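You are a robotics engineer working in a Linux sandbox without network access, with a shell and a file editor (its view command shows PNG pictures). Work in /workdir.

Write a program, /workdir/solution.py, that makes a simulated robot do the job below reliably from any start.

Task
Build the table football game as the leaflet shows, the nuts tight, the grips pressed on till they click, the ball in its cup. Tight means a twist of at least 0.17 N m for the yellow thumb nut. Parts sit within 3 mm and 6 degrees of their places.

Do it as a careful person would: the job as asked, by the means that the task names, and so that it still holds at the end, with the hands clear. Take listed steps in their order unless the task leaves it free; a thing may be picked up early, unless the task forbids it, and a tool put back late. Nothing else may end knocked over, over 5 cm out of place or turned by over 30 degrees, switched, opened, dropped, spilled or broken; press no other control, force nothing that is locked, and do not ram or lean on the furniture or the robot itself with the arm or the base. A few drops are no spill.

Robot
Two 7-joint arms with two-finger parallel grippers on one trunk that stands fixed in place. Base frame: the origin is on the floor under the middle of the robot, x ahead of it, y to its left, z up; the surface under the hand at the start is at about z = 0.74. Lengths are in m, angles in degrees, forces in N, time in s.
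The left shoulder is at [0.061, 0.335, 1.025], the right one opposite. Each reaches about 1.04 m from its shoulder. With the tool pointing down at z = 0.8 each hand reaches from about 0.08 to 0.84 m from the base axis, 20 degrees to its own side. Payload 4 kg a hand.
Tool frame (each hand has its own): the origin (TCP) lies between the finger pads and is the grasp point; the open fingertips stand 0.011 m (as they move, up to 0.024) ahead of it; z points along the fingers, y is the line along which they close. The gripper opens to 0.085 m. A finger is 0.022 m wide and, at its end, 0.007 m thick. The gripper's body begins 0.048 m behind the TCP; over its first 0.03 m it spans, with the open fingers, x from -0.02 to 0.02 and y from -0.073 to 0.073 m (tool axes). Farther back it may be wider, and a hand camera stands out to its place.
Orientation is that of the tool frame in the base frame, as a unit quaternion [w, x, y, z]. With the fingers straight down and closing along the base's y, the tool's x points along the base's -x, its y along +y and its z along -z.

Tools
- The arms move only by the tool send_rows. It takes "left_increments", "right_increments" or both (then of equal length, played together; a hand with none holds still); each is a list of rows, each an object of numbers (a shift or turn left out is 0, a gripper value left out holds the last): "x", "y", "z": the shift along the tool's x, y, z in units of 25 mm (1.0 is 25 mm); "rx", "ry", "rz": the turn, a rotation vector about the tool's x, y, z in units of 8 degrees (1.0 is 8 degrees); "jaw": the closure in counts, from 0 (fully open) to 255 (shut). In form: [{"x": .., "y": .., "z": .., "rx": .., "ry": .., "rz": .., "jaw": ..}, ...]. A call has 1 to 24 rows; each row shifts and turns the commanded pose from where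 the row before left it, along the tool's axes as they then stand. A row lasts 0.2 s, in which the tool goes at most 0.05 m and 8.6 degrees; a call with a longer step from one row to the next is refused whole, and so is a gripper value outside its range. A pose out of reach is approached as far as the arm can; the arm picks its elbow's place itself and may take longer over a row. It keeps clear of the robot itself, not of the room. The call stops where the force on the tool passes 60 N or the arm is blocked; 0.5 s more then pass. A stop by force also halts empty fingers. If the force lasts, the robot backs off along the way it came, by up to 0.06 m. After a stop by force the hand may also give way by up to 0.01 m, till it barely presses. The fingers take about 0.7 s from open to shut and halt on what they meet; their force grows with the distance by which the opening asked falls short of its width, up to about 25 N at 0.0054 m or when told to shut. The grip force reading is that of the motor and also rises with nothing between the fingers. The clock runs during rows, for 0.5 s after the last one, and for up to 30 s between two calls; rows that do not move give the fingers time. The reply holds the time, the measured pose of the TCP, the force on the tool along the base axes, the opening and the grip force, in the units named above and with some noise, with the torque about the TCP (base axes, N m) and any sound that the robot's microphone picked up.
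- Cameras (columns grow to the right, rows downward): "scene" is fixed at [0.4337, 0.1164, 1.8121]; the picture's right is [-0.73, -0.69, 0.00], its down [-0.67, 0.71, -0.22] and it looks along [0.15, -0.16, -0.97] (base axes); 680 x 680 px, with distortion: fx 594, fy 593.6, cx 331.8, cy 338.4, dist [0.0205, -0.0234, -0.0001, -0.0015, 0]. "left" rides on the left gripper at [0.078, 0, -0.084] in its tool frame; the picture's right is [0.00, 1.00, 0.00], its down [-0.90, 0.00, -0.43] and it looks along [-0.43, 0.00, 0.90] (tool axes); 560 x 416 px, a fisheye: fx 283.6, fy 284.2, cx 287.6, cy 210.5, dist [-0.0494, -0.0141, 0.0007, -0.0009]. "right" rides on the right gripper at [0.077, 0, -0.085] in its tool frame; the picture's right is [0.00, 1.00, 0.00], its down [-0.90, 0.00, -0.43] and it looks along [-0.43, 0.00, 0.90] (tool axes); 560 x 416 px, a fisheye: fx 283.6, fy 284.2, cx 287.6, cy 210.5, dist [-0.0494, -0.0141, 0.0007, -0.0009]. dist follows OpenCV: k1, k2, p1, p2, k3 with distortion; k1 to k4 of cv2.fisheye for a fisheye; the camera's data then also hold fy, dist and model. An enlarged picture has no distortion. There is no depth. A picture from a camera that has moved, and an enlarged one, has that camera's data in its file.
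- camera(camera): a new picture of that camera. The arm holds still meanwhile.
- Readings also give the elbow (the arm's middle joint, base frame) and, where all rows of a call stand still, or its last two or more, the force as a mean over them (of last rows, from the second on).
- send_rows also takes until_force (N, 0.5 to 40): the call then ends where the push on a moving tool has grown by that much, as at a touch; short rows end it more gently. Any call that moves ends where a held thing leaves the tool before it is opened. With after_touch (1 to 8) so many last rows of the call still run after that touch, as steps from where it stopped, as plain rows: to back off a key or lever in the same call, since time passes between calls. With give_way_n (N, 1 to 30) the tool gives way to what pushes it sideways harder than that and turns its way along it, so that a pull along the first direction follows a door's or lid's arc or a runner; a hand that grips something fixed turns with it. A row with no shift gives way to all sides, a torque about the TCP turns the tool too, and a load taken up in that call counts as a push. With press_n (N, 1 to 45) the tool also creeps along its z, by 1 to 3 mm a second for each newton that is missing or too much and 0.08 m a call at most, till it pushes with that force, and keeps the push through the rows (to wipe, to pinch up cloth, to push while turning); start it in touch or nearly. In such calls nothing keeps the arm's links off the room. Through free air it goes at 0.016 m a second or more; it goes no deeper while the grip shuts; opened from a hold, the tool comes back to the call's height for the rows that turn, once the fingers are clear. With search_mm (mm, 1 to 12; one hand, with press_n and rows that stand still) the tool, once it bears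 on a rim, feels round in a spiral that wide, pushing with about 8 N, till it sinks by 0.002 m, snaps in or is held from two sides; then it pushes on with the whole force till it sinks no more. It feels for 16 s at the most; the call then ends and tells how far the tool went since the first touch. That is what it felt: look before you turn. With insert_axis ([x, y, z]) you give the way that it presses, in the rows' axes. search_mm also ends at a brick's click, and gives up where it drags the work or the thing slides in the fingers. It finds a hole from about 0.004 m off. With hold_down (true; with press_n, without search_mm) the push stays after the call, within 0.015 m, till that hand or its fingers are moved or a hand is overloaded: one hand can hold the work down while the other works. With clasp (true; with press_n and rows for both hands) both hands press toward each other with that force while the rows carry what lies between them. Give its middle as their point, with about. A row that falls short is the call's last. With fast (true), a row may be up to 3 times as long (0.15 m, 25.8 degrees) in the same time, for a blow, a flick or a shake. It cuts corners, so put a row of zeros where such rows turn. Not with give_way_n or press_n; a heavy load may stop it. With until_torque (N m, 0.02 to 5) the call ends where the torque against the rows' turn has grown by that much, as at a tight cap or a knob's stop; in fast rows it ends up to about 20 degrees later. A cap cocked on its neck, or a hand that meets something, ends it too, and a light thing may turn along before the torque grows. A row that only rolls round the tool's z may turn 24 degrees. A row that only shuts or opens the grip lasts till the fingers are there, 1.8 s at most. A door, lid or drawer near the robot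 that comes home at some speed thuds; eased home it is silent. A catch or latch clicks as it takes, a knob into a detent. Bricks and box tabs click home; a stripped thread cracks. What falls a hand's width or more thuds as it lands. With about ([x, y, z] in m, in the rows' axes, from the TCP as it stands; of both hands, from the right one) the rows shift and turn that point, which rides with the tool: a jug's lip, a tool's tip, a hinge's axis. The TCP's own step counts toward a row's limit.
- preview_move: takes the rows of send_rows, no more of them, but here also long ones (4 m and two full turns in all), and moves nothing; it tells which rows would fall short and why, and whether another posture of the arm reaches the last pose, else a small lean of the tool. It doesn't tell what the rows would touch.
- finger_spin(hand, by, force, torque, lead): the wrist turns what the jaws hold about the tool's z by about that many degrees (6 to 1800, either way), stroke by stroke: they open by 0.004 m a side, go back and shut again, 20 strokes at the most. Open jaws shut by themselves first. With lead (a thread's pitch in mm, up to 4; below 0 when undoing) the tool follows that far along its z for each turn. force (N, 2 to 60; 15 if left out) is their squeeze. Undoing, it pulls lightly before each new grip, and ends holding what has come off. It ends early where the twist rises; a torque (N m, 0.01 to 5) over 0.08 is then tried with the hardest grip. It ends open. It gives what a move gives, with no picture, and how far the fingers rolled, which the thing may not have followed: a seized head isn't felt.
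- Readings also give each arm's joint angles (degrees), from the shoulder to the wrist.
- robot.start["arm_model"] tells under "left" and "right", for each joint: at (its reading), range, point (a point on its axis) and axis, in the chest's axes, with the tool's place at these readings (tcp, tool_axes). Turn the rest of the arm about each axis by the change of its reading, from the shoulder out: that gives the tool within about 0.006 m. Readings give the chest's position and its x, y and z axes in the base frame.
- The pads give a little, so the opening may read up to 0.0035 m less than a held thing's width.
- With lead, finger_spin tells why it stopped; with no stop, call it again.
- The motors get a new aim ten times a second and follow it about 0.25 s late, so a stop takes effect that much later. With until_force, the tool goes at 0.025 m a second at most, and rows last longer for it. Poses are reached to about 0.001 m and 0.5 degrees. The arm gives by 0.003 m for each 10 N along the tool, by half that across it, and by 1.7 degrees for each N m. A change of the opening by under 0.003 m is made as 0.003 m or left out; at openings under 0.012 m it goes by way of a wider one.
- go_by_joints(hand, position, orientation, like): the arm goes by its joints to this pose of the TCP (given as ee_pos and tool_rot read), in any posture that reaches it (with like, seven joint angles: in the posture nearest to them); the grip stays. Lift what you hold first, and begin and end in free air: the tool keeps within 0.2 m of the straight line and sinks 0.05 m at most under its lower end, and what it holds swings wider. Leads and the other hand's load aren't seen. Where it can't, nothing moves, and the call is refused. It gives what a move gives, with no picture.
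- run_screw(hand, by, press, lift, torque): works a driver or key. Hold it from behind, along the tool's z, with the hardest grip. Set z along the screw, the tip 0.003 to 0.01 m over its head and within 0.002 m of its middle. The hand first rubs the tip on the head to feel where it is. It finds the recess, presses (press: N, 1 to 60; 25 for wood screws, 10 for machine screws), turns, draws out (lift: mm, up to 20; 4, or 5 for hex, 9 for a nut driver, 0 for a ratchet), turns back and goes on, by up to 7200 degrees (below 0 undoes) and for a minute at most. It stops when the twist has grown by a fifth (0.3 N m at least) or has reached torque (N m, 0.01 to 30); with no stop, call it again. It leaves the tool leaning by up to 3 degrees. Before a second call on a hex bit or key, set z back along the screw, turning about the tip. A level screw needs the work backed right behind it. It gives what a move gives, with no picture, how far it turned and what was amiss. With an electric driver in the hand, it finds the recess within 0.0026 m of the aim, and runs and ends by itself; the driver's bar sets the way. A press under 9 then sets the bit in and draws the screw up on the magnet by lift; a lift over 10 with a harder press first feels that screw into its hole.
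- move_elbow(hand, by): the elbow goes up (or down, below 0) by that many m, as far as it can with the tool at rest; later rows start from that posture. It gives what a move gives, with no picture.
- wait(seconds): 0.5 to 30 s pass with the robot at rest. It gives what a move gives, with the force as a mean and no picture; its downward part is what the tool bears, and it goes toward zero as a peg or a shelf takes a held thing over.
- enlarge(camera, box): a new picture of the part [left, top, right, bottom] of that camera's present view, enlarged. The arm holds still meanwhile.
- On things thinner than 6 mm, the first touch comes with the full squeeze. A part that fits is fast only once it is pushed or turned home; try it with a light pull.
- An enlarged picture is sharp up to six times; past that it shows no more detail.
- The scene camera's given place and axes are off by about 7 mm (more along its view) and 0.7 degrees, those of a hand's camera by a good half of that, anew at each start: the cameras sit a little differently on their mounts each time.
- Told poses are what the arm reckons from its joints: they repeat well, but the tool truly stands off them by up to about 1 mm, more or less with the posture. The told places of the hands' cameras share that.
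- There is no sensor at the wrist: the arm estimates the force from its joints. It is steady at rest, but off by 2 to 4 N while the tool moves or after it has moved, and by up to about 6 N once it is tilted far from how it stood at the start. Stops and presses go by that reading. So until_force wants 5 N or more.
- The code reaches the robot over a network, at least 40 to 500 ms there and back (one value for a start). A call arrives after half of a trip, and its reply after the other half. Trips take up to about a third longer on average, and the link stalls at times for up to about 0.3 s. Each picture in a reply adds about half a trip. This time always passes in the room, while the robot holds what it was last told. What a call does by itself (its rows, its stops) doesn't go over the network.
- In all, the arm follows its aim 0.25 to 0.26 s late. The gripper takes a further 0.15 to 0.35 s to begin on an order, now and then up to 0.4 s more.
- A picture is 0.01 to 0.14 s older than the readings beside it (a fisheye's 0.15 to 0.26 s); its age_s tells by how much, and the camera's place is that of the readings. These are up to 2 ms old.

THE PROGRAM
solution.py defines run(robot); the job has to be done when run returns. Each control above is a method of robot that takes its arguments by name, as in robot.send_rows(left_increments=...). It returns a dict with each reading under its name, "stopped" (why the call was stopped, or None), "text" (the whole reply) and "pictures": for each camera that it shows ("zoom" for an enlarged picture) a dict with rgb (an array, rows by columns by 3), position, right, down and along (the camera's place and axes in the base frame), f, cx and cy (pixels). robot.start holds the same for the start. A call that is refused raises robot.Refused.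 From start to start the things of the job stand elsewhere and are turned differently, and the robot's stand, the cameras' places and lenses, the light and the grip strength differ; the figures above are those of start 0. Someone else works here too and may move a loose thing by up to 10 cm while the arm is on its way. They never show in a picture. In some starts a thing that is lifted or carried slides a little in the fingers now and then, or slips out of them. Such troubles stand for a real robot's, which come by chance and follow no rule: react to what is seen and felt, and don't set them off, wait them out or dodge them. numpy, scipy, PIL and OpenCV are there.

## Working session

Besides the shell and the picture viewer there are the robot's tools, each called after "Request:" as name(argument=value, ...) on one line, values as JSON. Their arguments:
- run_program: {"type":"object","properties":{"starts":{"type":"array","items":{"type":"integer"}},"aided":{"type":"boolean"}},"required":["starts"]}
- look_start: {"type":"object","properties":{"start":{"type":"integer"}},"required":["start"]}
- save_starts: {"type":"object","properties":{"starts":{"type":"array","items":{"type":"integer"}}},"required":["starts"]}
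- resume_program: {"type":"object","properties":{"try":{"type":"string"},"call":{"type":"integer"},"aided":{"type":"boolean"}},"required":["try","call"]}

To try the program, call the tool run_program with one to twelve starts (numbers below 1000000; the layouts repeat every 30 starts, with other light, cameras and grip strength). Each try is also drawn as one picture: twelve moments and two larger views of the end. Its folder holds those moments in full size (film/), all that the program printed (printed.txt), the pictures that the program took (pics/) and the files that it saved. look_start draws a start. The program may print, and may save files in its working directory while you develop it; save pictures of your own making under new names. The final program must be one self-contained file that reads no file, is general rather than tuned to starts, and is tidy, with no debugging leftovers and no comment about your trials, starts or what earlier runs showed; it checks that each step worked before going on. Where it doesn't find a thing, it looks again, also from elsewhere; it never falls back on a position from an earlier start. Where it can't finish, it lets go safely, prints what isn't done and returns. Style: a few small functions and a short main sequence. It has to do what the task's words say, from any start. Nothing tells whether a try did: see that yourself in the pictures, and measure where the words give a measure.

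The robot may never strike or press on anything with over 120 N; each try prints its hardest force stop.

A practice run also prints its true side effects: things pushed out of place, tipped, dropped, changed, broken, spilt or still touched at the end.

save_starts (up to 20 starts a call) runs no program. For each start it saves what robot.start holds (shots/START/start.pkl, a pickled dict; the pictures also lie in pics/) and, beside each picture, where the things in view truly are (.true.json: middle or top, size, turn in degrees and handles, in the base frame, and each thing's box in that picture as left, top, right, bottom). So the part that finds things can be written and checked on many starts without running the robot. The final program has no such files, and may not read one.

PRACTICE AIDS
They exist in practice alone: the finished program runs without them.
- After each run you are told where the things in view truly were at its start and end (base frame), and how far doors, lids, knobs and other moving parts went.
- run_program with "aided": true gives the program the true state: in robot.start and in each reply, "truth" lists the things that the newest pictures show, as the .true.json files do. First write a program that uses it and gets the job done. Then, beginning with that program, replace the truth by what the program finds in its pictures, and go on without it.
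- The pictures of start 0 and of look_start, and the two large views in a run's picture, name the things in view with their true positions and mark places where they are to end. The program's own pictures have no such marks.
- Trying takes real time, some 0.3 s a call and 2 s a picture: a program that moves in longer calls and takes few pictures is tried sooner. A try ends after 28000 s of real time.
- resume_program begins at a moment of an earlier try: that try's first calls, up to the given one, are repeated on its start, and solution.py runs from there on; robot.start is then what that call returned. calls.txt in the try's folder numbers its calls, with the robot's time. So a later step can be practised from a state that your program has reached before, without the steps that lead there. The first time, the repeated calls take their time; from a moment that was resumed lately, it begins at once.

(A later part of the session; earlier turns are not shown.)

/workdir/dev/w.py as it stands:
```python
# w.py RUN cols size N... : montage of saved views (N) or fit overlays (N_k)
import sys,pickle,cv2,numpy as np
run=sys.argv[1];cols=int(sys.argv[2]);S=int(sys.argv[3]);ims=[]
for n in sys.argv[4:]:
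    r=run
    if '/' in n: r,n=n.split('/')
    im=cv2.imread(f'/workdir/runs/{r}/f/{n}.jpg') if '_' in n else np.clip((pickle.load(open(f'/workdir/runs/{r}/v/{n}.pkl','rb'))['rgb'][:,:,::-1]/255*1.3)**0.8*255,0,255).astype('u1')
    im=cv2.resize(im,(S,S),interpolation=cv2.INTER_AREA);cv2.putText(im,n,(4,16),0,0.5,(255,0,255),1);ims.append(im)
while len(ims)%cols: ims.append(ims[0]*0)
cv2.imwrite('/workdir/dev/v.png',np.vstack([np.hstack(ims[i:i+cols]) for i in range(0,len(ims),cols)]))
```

```bash
cd /workdir/runs; awk '/STATE 7/{f=1} f' 023_start64/log.txt | cut -c1-260 | tail -32; echo; grep -v " grasp \| feel [2-8]" 023_start82/log.txt | cut -c1-200 | sed -n '4,75p'
```

```text
#491 t1034 STATE 7
#491 t1034 route thumb nut right 7.138 24 [824.0 -37.9 766.7 y14.9 s30.0] [664.6 -342.5 766.7 y14.9 s30.0] False
#497 t1051 inspect thumb nut 0.44 0 [833.9 -35.7 740.0 y-165.1] (0.000561,4.645e-06)
#500 t1059 grasp thumb nut 0.0248 24
#502 t1061 hold thumb nut 0.4327 0.8661 [ 1.23  0.88 -0.33] [-0.03 -0.54  0.  ] no truth
#503 t1063 STOPPED stopped in row 6 (right hand): the held thing left the tool; the commanded pose is now the measured one
#503 t1063 SOUND heard: thud
#503 t1063 TROUBLE the thumb nut slipped out of the fingers
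#509 t1082 SHORT r [740.3 -134.7 942.7 y-66.5 s7.4] off [0. 0. 0.] F [-0.4 -0.6 -2.1] T [0.25, -0.03, 0.27] o 0.0848 0.1 J [ 21  71  71   2 -63 107 -83] None
#509 t1082 TROUBLE the right hand doesn't get there (the hand fell short)
#520 t1104 flat (0,None) tilted (0,None)
#520 t1104 locate thumb nut 0 None
#542 t1144 flat (0.6871,[887.7 94.7 754.0 y75.1]) (0.6871,[887.7 94.7 754.0 y-104.9]) (0.5737,[886.5 95.0 740.0 y45.1]) tilted (0,None)
#542 t1144 locate thumb nut 0.6871 [887.7 94.7 754.0 y75.1]
#548 t1169 SHORT l [730.4 109.4 941.5 y-92.5 s3.4] off [0. 0. 0.] F [-0.1  0.   1.1] T [-0.15, 0.0, 0.13] o 0.0844 0 J [ 17  72 -25   1  22 106  74] None
#548 t1169 TROUBLE the left hand doesn't get there (the hand fell short)
#555 t1179 SHORT l [724.5 116.5 941.4 y-130.5 s1.9] off [0. 0. 0.] F [-0.4  0.9  1.3] T [-0.22, -0.08, 0.14] o 0.0844 0.1 J [ 17  72 -26   2  24 107 112] None
#555 t1179 TROUBLE the left hand doesn't get there (the hand fell short)
#562 t1189 SHORT l [727.5 113.1 940.5 y-103.3 s3.6] off [0. 0. 0.] F [-1.1 -1.1  1.3] T [0.06, -0.15, 0.09] o 0.0844 0.1 J [ 16  72 -25   2  21 106  85] None
#562 t1189 TROUBLE the left hand doesn't get there (the hand fell short)

#47 t92 calibrate left 0.8944 [705.0 -12.6 740.0 y-86.7] [-1.1 -0.2 6.9 y-0.0 s0.1]
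#47 t92 flat (0.4517,[675.3 259.9 740.0 y-0.0]) (0.1166,[676.0 259.6 740.0 y179.9]) (0.07207,[677.8 257.8 740.0 y89.8]) tilted (0,None)
#47 t92 locate rack 0.4517 [675.3 259.9 740.0 y-0.0]
#47 t92 flat (0.6679,[634.0 -527.9 740.0 y-10.0]) (0.03285,[576.9 -361.2 740.0 y-17.4]) (0.02804,[837.2 -400.9 740.0 y17.1]) tilted (0,None)
#47 t92 locate red score bar 0.6679 [634.0 -527.9 740.0 y-10.0]
#47 t92 flat (0.6574,[481.8 -307.0 740.0 y102.7]) (0.03618,[554.8 -430.5 740.0 y162.7]) (0.02774,[633.3 -411.8 740.0 y165.4]) tilted (0,None)
#47 t92 locate blue score bar 0.6574 [481.8 -307.0 740.0 y102.7]
#47 t92 flat (0.6799,[644.1 -304.7 740.0 y-10.5]) (0.4319,[644.1 -305.0 740.0 y169.0]) (0.1749,[633.0 -311.8 740.0 y-100.4]) tilted (0,None)
#47 t92 locate red goal 0.6799 [644.1 -304.7 740.0 y-10.5]
#47 t92 flat (0.8127,[812.6 -282.7 740.0 y-68.3]) (0.8067,[812.7 -282.6 740.0 y-68.4]) (0.3338,[807.3 -285.2 740.0 y112.0]) tilted (0,None)
#47 t92 locate blue goal 0.8127 [812.6 -282.7 740.0 y-68.3]
#47 t92 flat (0.4849,[460.7 -57.7 740.0 y86.0]) (0.4149,[516.7 -21.2 740.0 y87.6]) (0.1467,[884.5 -755.8 740.0 y0.1]) tilted (0,None)
#47 t92 locate top rail 0.4849 [460.7 -57.7 740.0 y86.0]
#47 t92 flat (0.4149,[516.7 -21.2 740.0 y87.6]) (0.1644,[720.0 -755.8 740.0 y-0.0]) (0.1467,[884.5 -755.8 740.0 y0.1]) tilted (0,None)
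#47 t92 locate top rail 0.4149 [516.7 -21.2 740.0 y87.6]
#47 t92 flat (0.775,[834.8 -404.5 749.2 y18.3]) (0.7714,[834.5 -404.6 749.2 y-162.0]) (0.7478,[567.6 -356.4 749.2 y165.7]) tilted (0,None)
#47 t92 locate red grip 0.775 [834.8 -404.5 749.2 y18.3]
#47 t92 flat (0.7478,[567.6 -356.4 749.2 y165.7]) (0.746,[568.1 -356.5 749.2 y-13.8]) (0.001963,[810.6 -412.5 749.2 y19.7]) tilted (0,None)
#47 t92 locate red grip 0.7478 [567.6 -356.4 749.2 y165.7]
#47 t92 flat (0.8403,[631.9 -412.5 749.2 y-14.7]) (0.8367,[631.4 -412.4 749.2 y165.5]) (0.8107,[548.1 -432.2 749.2 y-17.9]) tilted (0,None)
#47 t92 locate blue grip 0.8403 [631.9 -412.5 749.2 y-14.7]
#47 t92 flat (0.8107,[548.1 -432.2 749.2 y-17.9]) (0.8043,[547.6 -431.9 749.2 y162.0]) (0.004623,[839.6 -261.6 749.2 y112.0]) tilted (0,None)
#47 t92 locate blue grip 0.8107 [548.1 -432.2 749.2 y-17.9]
#47 t92 flat (0.7351,[688.7 -475.3 740.0 y14.8]) (0.7351,[688.7 -475.3 740.0 y-165.2]) (0.6524,[577.4 -241.1 740.0 y60.6]) tilted (0,None)
#47 t92 locate thumb nut 0.7351 [688.7 -475.3 740.0 y14.8]
#47 t92 flat (0.6524,[577.4 -241.1 740.0 y60.6]) (0.6524,[577.4 -241.1 740.0 y-119.4]) (0.6281,[529.6 -267.8 740.0 y0.6]) tilted (0,None)
#47 t92 locate thumb nut 0.6524 [577.4 -241.1 740.0 y60.6]
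#47 t92 flat (0.6281,[529.6 -267.8 740.0 y0.6]) (0.6281,[529.6 -267.8 740.0 y-179.4]) (0.5031,[480.1 -479.5 740.0 y15.1]) tilted (0,None)
#47 t92 locate thumb nut 0.6281 [529.6 -267.8 740.0 y0.6]
#47 t92 flat (0.5031,[480.1 -479.5 740.0 y15.1]) (0.5031,[480.1 -479.5 740.0 y-164.9]) (0,None) tilted (0,None)
#47 t92 locate thumb nut 0.5031 [480.1 -479.5 740.0 y15.1]
#47 t92 STATE survey
#47 t92 route blue score bar right 0.183 14 [481.8 -307.0 784.3 y102.7] [484.0 -362.0 784.3 y57.7] True
#53 t134 inspect blue score bar 0.7492 0 [482.0 -306.7 740.0 y-77.5] (0.0003148,0.2486)
#58 t143 hold blue score bar 0.7607 0.9044 [0.18 0.37 0.03] [-0.01  0.07  0.06] TRUE [-0.82  0.12 -0.24] {'yaw': 13.0, 'tilt': 0}
#60 t150 set down r [483.6 -362.2 784.2 y57.9 s0.3] off [0. 0. 0.] F [1.8 0.7 0.4] T [-0.09, 0.33, 0.05] o 0.014 27 J [-19  40 -22 109  25  35  40] stopped in row 3 (right hand): the force on the tool
#62 t153 route thumb nut right 0.0009408 24 [577.4 -241.1 768.4 y0.6] [716.0 -326.0 768.4 y0.6] True
#65 t160 inspect thumb nut 0.3467 0 [576.9 -240.9 740.0 y0.6] (0.0004996,1.534e-05)
#67 t163 inspect thumb nut 0.4409 0 [577.0 -241.0 740.0 y0.6] (0.0003756,3.318e-06)
#72 t172 hold thumb nut 0.8574 0.9388 [ 0.54  0.27 -0.26] [-0.01 -0.46  0.  ] no truth
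#74 t178 set down r [717.3 -326.5 821.1 y0.5 s0.2] off [0. 0. 0.] F [ 0.8 -0.2  0.4] T [-0.02, 0.14, 0.01] o 0.0244 26.6 J [ -4  60 -11  50  10  70  -5] stopped in row 1 (right hand): the force on the
#76 t181 route thumb nut right 1.006e-06 24 [529.6 -267.8 768.4 y30.6] [706.0 -392.0 768.4 y0.6] True
#79 t187 inspect thumb nut 0.291 0 [529.4 -268.2 740.0 y30.6] (0.0004533,1.704e-05)
#81 t190 inspect thumb nut 0.4286 0 [529.2 -268.2 740.0 y30.6] (0.0005923,1.833e-05)
#88 t202 hold thumb nut 0.7976 0.8856 [-0.06  0.42 -0.14] [-0.02  0.27 -0.  ] no truth
#90 t208 set down r [707.1 -392.0 820.5 y0.8 s0.2] off [0. 0. 0.] F [-0.1  1.3  1.7] T [-0.22, -0.02, 0.08] o 0.0247 26.8 J [ -9  59 -10  53   9  68   2] stopped in row 1 (right hand): the force on th
#92 t211 route top rail left 0.03485 14 [456.6 -117.6 766.3 y-94.0] [469.9 286.1 766.3 y-94.0] True
#96 t222 inspect top rail 0.4099 0 [459.9 -58.6 740.0 y86.1] (0.0012,0.04268)
#101 t231 hold top rail 0.7478 0.9993 [-0.37 -0.37  0.15] [ 0.01 -0.4   0.  ] TRUE [-1.38 -0.4  -0.8 ] {'yaw': -94.0, 'tilt': 0}
#104 t241 set down l [470.1 284.3 766.5 y-93.9 s0.4] off [0. 0. 0.] F [0.4 1.7 0.9] T [0.04, 0.13, 0.18] o 0.014 26.7 J [-19  46 -38 112  45  38  47] stopped in row 3 (left hand): the force on the too
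#106 t244 route top rail left 0.2073 14 [514.2 -81.2 766.3 y-92.4] [686.2 518.6 766.3 y42.6] True
#109 t250 inspect top rail 0.4634 0 [516.0 -21.9 740.0 y87.6] (0.0009991,0.02319)
#115 t260 hold top rail 0.7177 0.9994 [-0.25 -0.39  0.14] [ 0.01 -0.34 -0.03] TRUE [-1.27  0.28 -0.44] {'yaw': 88.0, 'tilt': 0}
#118 t272 set down l [685.5 519.2 766.7 y42.7 s0.4] off [0. 0. 0.] F [0.7 1.9 1.3] T [-0.12, 0.11, 0.05] o 0.014 26.7 J [-21  63 -11  55  11  63 -32] stopped in row 3 (left hand): the force on the too
#120 t274 drag 1.345 left [65.0 -86.0 62.3 y0.0] [705.0 -12.6 740.0 y-86.7] [510.0 -58.0 740.0 y-90.0]
#123 t281 cabinet 0.8982 [705.2 -12.8 740.0 y-86.8] [0.19 0.21 0.  ] -0.02414
#139 t322 flat (0.599,[514.8 -55.2 740.0 y-90.2]) (0,None) (-0.00059,[513.5 -305.0 740.0 y89.6]) tilted (0,None)
#139 t322 locate cabinet 0.599 [514.8 -55.2 740.0 y-90.2]
#150 t350 calibrate left 0.8524 [515.1 -56.2 740.0 y-90.3] [-0.7 -0.1 6.7 y0.0 s0.1]
#163 t376 calibrate right 0.8624 [514.8 -55.3 740.0 y-90.3] [-2.5 0.6 6.2 y0.1 s0.2]
#163 t376 route red goal right 0.8588 61 [655.9 -306.9 788.6 y-10.5] [515.8 114.2 800.6 y89.7] True
#168 t385 inspect red goal 0 -0 None None
#170 t388 inspect red goal 0 -0 None None
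#172 t390 inspect red goal 0 -0 None None
#172 t390 TROUBLE the red goal isn't where it was
#181 t406 flat (0.5197,[710.0 -360.7 740.0 y-3.6]) (0.4091,[710.2 -360.7 792.0 y-3.9]) (0.2589,[710.0 -360.9 740.0 y176.2]) tilted (0.5726,[712.4 -362.9 738.1 y-4.6 s4.4]) (0.4193,[710.3 -359.3 790.2 
#181 t406 locate red goal 0.5197 [710.0 -360.7 740.0 y-3.6]
#181 t406 route red goal right 0.858 61 [722.0 -361.4 788.6 y-3.6] [515.8 114.2 800.6 y89.7] True
#186 t422 inspect red goal 0.3237 0.1953 [709.6 -360.3 740.0 y-3.7] (0.000505,0.1398)
#188 t425 inspect red goal 0.3318 0.1827 [709.6 -360.4 740.0 y-3.6] (0.000471,0.06762)
#193 t436 TROUBLE the fingers missed the red goal
#203 t457 flat (0.7533,[703.2 -357.4 740.0 y-12.4]) (0.6584,[703.1 -357.5 792.0 y-12.5]) (0.5757,[703.4 -357.5 740.0 y167.5]) tilted (0.7633,[702.7 -358.2 739.0 y-12.5 s1.1]) (0.6612,[703.2 -357.4 791
```

```bash
cd /workdir/dev; ls ../runs/023_start76/f | grep "^75\|^76"; ls ../runs/023_start76/v | grep "^75\|^76\|^77"; ls ../runs/023_start66/v | grep "^21\|^22"; grep -h "seated small" ../runs/023*/log.txt; python3 w.py 023_start76 4 420 741 757 758 760 023_start66/214 023_start66/218 023_start66/221 023_start66/221 2>&1 | tail -1
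```

```text
760_0.jpg
751.pkl
757.pkl
758.pkl
760.pkl
766.pkl
768.pkl
772.pkl
779.pkl
21.pkl
215.pkl
217.pkl
221.pkl
227.pkl
#783 t2434 seated small ball 0.6413 [-0.05 -0.94  0.17] [0.01 0.01 0.23]
#760 t2160 seated small ball 0.1046 [-1.61  0.16  0.01] [-0.   -0.   -0.03]
#767 t2140 seated small ball 0.09267 [-2.05  0.92  0.01] [ 0.01  0.01 -0.02]
#803 t2282 seated small ball 0.1208 [-1.78  1.6   0.02] [0.   0.   0.06]
#797 t2373 seated small ball 0.5182 [-0.21  0.01  0.13] [ 0.01  0.   -0.18]
FileNotFoundError: [Errno 2] No such file or directory: '/workdir/runs/023_start66/v/214.pkl'
```

```bash
cd /workdir/dev; python3 w.py 023_start76 4 420 741 757 760_0 766 023_start66/215 023_start66/217 023_start66/221 023_start84/794
```

```text
(no output)
```

View /workdir/dev/v.png

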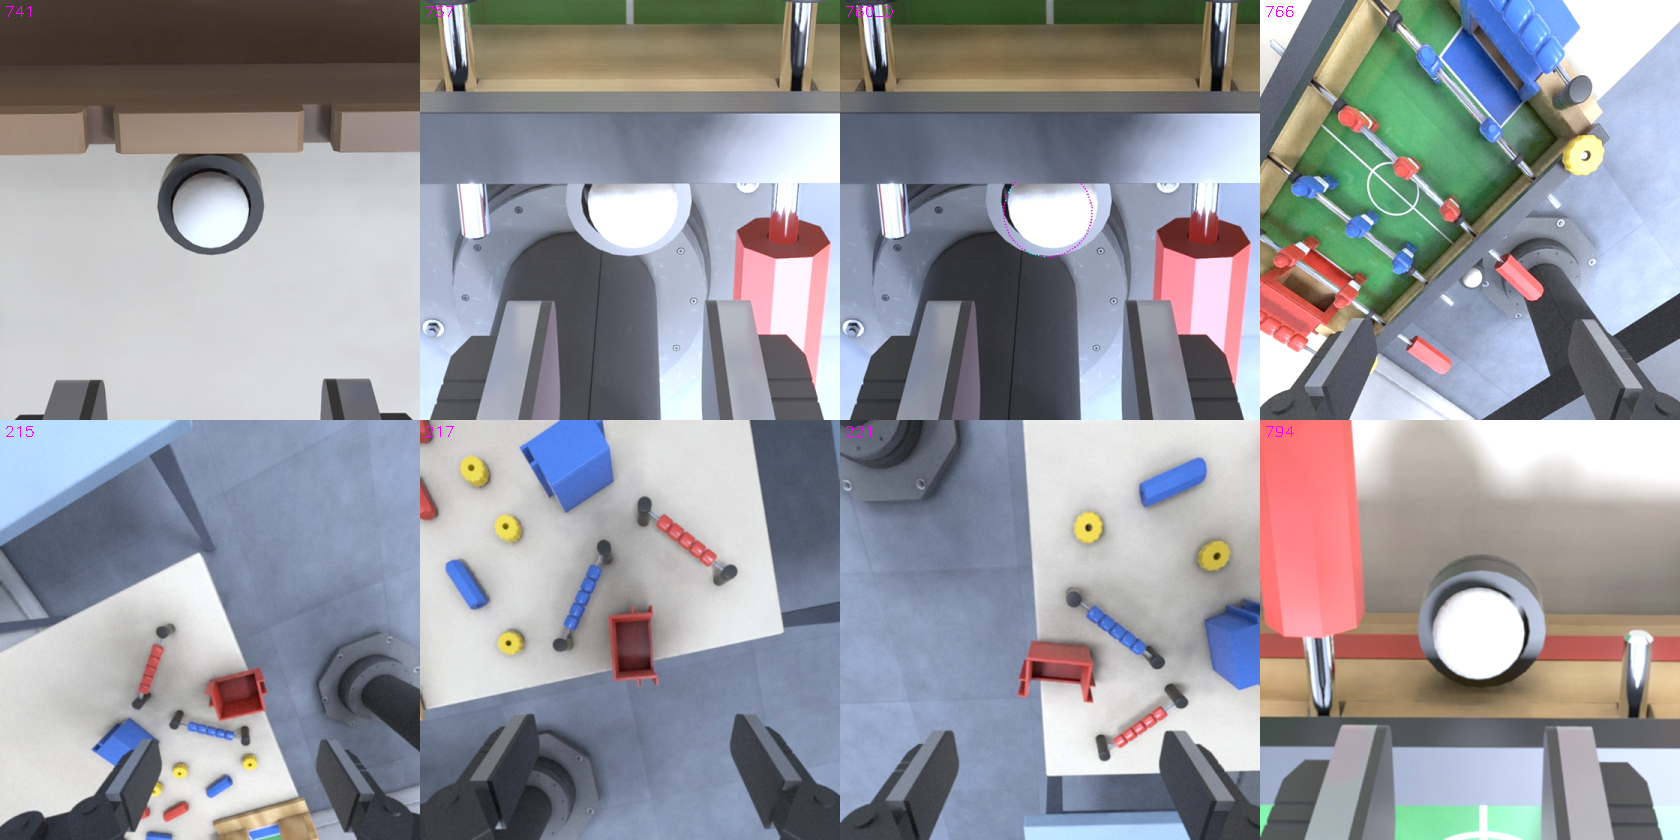

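```bash
cd /workdir/runs; grep -n -B5 "slipped" 023_start66/log.txt 021_start66/log.txt 020_start48/log.txt | grep -v "flat\|SOUND\|inspect" | cut -c1-230; grep -h "slipped\|has slid" 02[0-3]*/log.txt | wc -l; grep -l "slipped\|has slid" 02[0-3]*/log.txt
```

```text
023_start66/log.txt-39-#56 t145 grasp red goal 0.0416 42
023_start66/log.txt-40-#58 t147 hold red goal 0.5427 0.9695 [-1.59 -0.72  0.76] [-0.07  0.98  0.18] TRUE [-1.98 -2.7   0.49] {'yaw': 100.0, 'tilt': 0}
023_start66/log.txt-41-#59 t148 STOPPED stopped in row 4 (right hand): the held thing left the tool; the commanded pose is now the measured one
023_start66/log.txt:42:#59 t148 TROUBLE the red goal slipped out of the fingers
--
023_start66/log.txt-50-#83 t221 route red goal right 4.378 74 [593.6 -530.7 775.0 y118.9 s30.0] [601.7 -574.8 783.4 y28.9 s60.0] True
023_start66/log.txt-52-#91 t236 grasp red goal 0.0741 74
023_start66/log.txt-53-#93 t238 hold red goal 0.677 0.9632 [ 0.26 -0.48 -0.04] [-0.05  0.96  0.06] TRUE [ 2.24  0.59 -0.58] {'yaw': 42.0, 'tilt': 90}
023_start66/log.txt-54-#94 t242 STOPPED stopped in row 14 (right hand): the held thing left the tool; the commanded pose is now the measured one
023_start66/log.txt:55:#94 t242 TROUBLE the red goal slipped out of the fingers
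--
021_start66/log.txt-64-#198 t457 route blue goal right 0.3754 61 [658.1 -467.5 788.6 y19.1] [548.2 -226.7 800.4 y90.1] True
021_start66/log.txt-66-#206 t473 grasp blue goal 0.0607 61
021_start66/log.txt-67-#208 t475 hold blue goal 0.4719 0.8842 [ 0.36 -0.39  0.77] [ 0.03 -0.17 -0.02] TRUE [-0.49  1.65  0.17] {'yaw': -161.0, 'tilt': 0}
021_start66/log.txt-68-#209 t479 STOPPED stopped in row 18 (right hand): the held thing left the tool; the commanded pose is now the measured one
021_start66/log.txt:69:#209 t479 TROUBLE the blue goal slipped out of the fingers
--
021_start66/log.txt-207-#490 t1218 route thumb nut right 0.2007 24 [633.2 -380.8 768.4 y-0.1] [633.0 -187.2 844.2 y90.0] True
021_start66/log.txt-210-#500 t1235 grasp thumb nut 0.0253 24
021_start66/log.txt-211-#501 t1236 STOPPED stopped in row 4 (right hand): the held thing left the tool; the commanded pose is now the measured one
021_start66/log.txt:212:#501 t1236 TROUBLE the thumb nut slipped out of the fingers
7
021_start66/log.txt
021_start80/log.txt
023_start64/log.txt
023_start66/log.txt
```

```bash
cd /workdir/dev; cat sim.py; grep -v " grasp \| feel [2-8]\|flat" ../runs/023_start82/log.txt | cut -c1-200 | sed -n '52,90p'
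```

```text
# offline planner check: sim.py layouts...
import pickle,glob,sys,json,time
for f in 'a_base b_vision c_models d_find e_shop f_steps'.split(): exec(open('/workdir/dev/'+f+'.py').read())
log=show=save=strict=lambda *a:None
class R: pass
def make(s):
    r=R(); r.start=pickle.load(open('/workdir/shots/%d/start.pkl'%s,'rb'));shop=Shop(r)
    T=[]
    for f in glob.glob('/workdir/shots/%d/pics/*.true.json'%s):
        t=json.load(open(f));t=t['things'] if isinstance(t,dict) else t
        T+=[x for x in t if not any(x['name']==y['name'] and np.allclose(x['centre'],y['centre'],atol=.003) for y in T)]
    edge=0.45 if s in(6,12,16) else 0.40
    g=np.moveaxis(np.indices(SIZE),0,-1)*CELL+LOW;shop.top=((g[...,0]>edge)&(np.abs(g[...,1])<.7)).astype('u1')
    for x in T:
        n=x['name'];P=shift(*x['centre'][:2],TABLE)
        if 'cabinet' in n: shop.cabinet.pose=P@turn(z=x['yaw'])@mm(y=15)
        elif 'ball' in n: shop.rack.pose=P@mm(102)
        else:
            p=next((p for p in shop.loose() if p.pose is None and p.name==n.replace('rod grip','grip')),None)
            if p: p.pose=P@turn(z=x['yaw']+{'bar':90,'grip':-90}.get(p.kind,0))@p.lies[0]
    rng=np.random.default_rng(s)
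    if shop.rack.pose is None: shop.rack.pose=shift(.68,.37,TABLE)
    for p in shop.loose():
        while p.pose is None:
            P=shift(rng.uniform(edge+.04,edge+.44),rng.uniform(-.5,-.15),TABLE)@turn(z=rng.uniform(0,360))@p.lies[0]
            if not (grown(shop.heights(),.025)*footprint(placed(p.shape,P),LOW,SIZE)).any(): p.pose=P
    return shop
def go(shop,p,ends):
    out=''
    for _ in range(4):
        arm,g,a,b,last=route(shop,p,ends)
        out+='%s%d/%d%s'%('' if arm.side==p.side else '!',round(steepness(a@g.tool)),round(steepness(b@g.tool)),'w%d'%g.width if p.kind=='goal' else '')+('' if last else '>')
        p.pose=b
        if last: return out
if __name__=='__main__':
  for s in map(int,sys.argv[1:]):
    t=time.time();shop=make(s);o=[]
    try:
        ko=reserved(shop)
        for p in sorted(shop.loose(), key=lambda part: -corners_of(part.shape)[:, 2].max()):
            if (ko*footprint(p.solids(),LOW,SIZE)).any(): o.append('clr:'+p.kind+go(shop,p,lambda arm: table_stops(shop,p,arm,p.lies[:1])))
        shop.cabinet.pose=shift(.009,-.004 if s%2 else .004)@work_place(shop)@turn(z=3 if s%4<2 else -3);o.append('| y%d'%heading(shop.cabinet.pose))
        for p in shop.parts:
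            if p.berth is not None: p.pose,p.berth=shop.rack.pose@p.berth,None;shop.stock()
            o.append(p.kind+go(shop,p,lambda arm: seating(shop,p,arm)))
            assert take_seat(shop,p,p.pose)
            if p.kind=='grip':
                rod=min((r for r in shop.parts if r.kind=='rod'),key=lambda r:abs(r.seat[0,3]-p.seat[0,3]));arm=shop.arms['left']
                room,home=Room(arm,shop.heights(shop.cabinet)),shop.cabinet.pose@rod.seat
                c=min(room.cost(home@mm(x=-20)@g.tool,0) for g in pinches([(-123,0,0)],0,10,rolls=(-35,-25,25,35),leans=(0,)) if (home@g.tool)[1,2]<0);o.append('b%.1f'%c)
    except Trouble as e: o.append('FAIL '+str(e))
    print(s,'%ds'%(time.time()-t),' '.join(x for x in o if not(x.endswith('0/0') and x[-4].isalpha()) and not x.endswith('goal0/0w61') and not x in('b0.8','b0.9')),flush=True)
#181 t406 locate red goal 0.5197 [710.0 -360.7 740.0 y-3.6]
#181 t406 route red goal right 0.858 61 [722.0 -361.4 788.6 y-3.6] [515.8 114.2 800.6 y89.7] True
#186 t422 inspect red goal 0.3237 0.1953 [709.6 -360.3 740.0 y-3.7] (0.000505,0.1398)
#188 t425 inspect red goal 0.3318 0.1827 [709.6 -360.4 740.0 y-3.6] (0.000471,0.06762)
#193 t436 TROUBLE the fingers missed the red goal
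#203 t457 locate red goal 0.7533 [703.2 -357.4 740.0 y-12.4]
#203 t457 route red goal right 0.8583 61 [715.0 -360.0 788.6 y-12.4] [515.8 114.2 800.6 y89.7] True
#206 t468 inspect red goal 0.4111 0.2024 [703.3 -357.8 740.0 y-12.6] (0.0004337,0.1258)
#211 t478 hold red goal 0.7717 0.9364 [-0.37  0.27  0.96] [-0.1  -0.84  0.07] TRUE [1.13 3.3  0.02] {'yaw': -12.0, 'tilt': 0}
#215 t486 cabinet 0.8363 [514.9 -55.4 740.0 y-90.3] [0.14 0.08 0.  ] -0.01225
#216 t486 hold red goal 0.9967 0.9973 [-0.09  0.05 -0.06] [-0.02  0.2   0.  ] TRUE [ 0.51  0.42 -1.26] {'yaw': 89.0, 'tilt': 1}
#220 t497 feel 0 -1.086 [ 0.25  0.14 -1.09] [ 0.1 -3.2  5.4]
#228 t506 cabinet 0.8801 [514.7 -55.2 740.0 y-90.3] [-0.16 -0.2   0.  ] 0.004324
#228 t506 seated red goal 0.975 [-0.7  -0.29 -1.11] [-0.19  0.84  0.11]
#228 t506 STATE 0
#228 t506 route blue goal right 2.602 42 [787.9 -292.5 791.8 y21.7 s15.0] [487.1 -212.6 803.8 y-0.3 s15.0] True
#231 t512 inspect blue goal 0.5998 0.4883 [812.3 -282.5 740.0 y-68.6] (0.0004058,0.3158)
#236 t521 hold blue goal 0.7231 0.9556 [0.44 0.34 0.37] [ 0.02 -2.01 -0.01] TRUE [2.49 2.79 0.46] {'yaw': -69.0, 'tilt': 0}
#240 t530 cabinet 0.9085 [515.1 -55.0 740.0 y-90.3] [-0.25  0.34  0.  ] 0.03129
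#241 t530 hold blue goal 0.9236 0.9396 [-0.04 -0.21 -0.15] [ 0.02  1.17 -0.01] TRUE [ 0.94  0.68 -1.15] {'yaw': -90.0, 'tilt': 2}
#244 t536 feel 0 49.04 [ 0.13  0.31 49.04] [-0.1 -0.2  1. ]
#246 t538 feel 1 49.24 [ 0.83  0.51 49.24] [-0.8  0.8  1.9]
#262 t564 feel 9 32.74 [ 1.63  0.71 32.74] [ 0.5 -0.9 -1.1]
#263 t576 search r [489.8 -213.1 829.1 y0.5 s16.7] off [0. 0. 0.] F [ 1.5 -0.3  0.6] T [0.06, 0.52, 0.0] o 0.0416 26.9 J [ 21  28   4 121   5  14 -22] stopped in row 4 (right hand): it sank and bears 
#263 t576 TROUBLE the blue goal doesn't go in
#267 t588 SHORT r [789.1 -290.3 858.4 y21.0 s18.7] off [0. 0. 0.] F [-0.2  0.8  5.4] T [-0.04, -0.29, -0.03] o 0.0416 25.8 J [-3 55 -9 56  1 51 20] None
#268 t591 set down r [789.5 -290.5 805.5 y21.1 s18.0] off [0. 0. 0.] F [-0.2  0.   0.2] T [0.03, 0.11, -0.03] o 0.0416 25.5 J [-3 60 -9 58  1 46 21] stopped in row 3 (right hand): the force on the too
#279 t613 locate cabinet 0.4019 [751.2 -154.0 740.0 y-67.1]
#289 t638 locate blue goal 0.7277 [796.4 -288.8 818.5 y-70.3 s50.9]
#289 t638 TROUBLE no way is found to move the thumb nut
#301 t678 locate thumb nut 0.7898 [692.3 -410.6 740.0 y74.8]
#301 t678 drag 0.4052 right [-65.0 -86.0 62.3 y-180.0] [751.2 -154.0 740.0 y-67.1] [510.0 -58.0 740.0 y-90.0]
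#304 t686 cabinet 0.5501 [749.4 -154.5 740.0 y-67.3] [-0.33 -1.84 -0.  ] -0.2667
#318 t726 locate cabinet 0.3595 [509.5 -56.3 740.0 y-89.8]
#331 t754 calibrate left 0.6207 [509.3 -57.6 740.0 y-90.3] [4.5 -2.6 10.7 y0.0 s1.0]
#344 t779 calibrate right 0.5937 [508.8 -56.6 740.0 y-89.1] [-8.7 1.3 11.2 y0.0 s1.6]
#344 t779 TROUBLE no way is found to move the blue goal
#355 t811 locate blue goal 0.008864 [646.9 -363.4 773.3 y-7.7 s88.5]
#375 t846 locate blue goal 0.2286 [518.3 -228.6 773.0 y96.1 s90.0]
```

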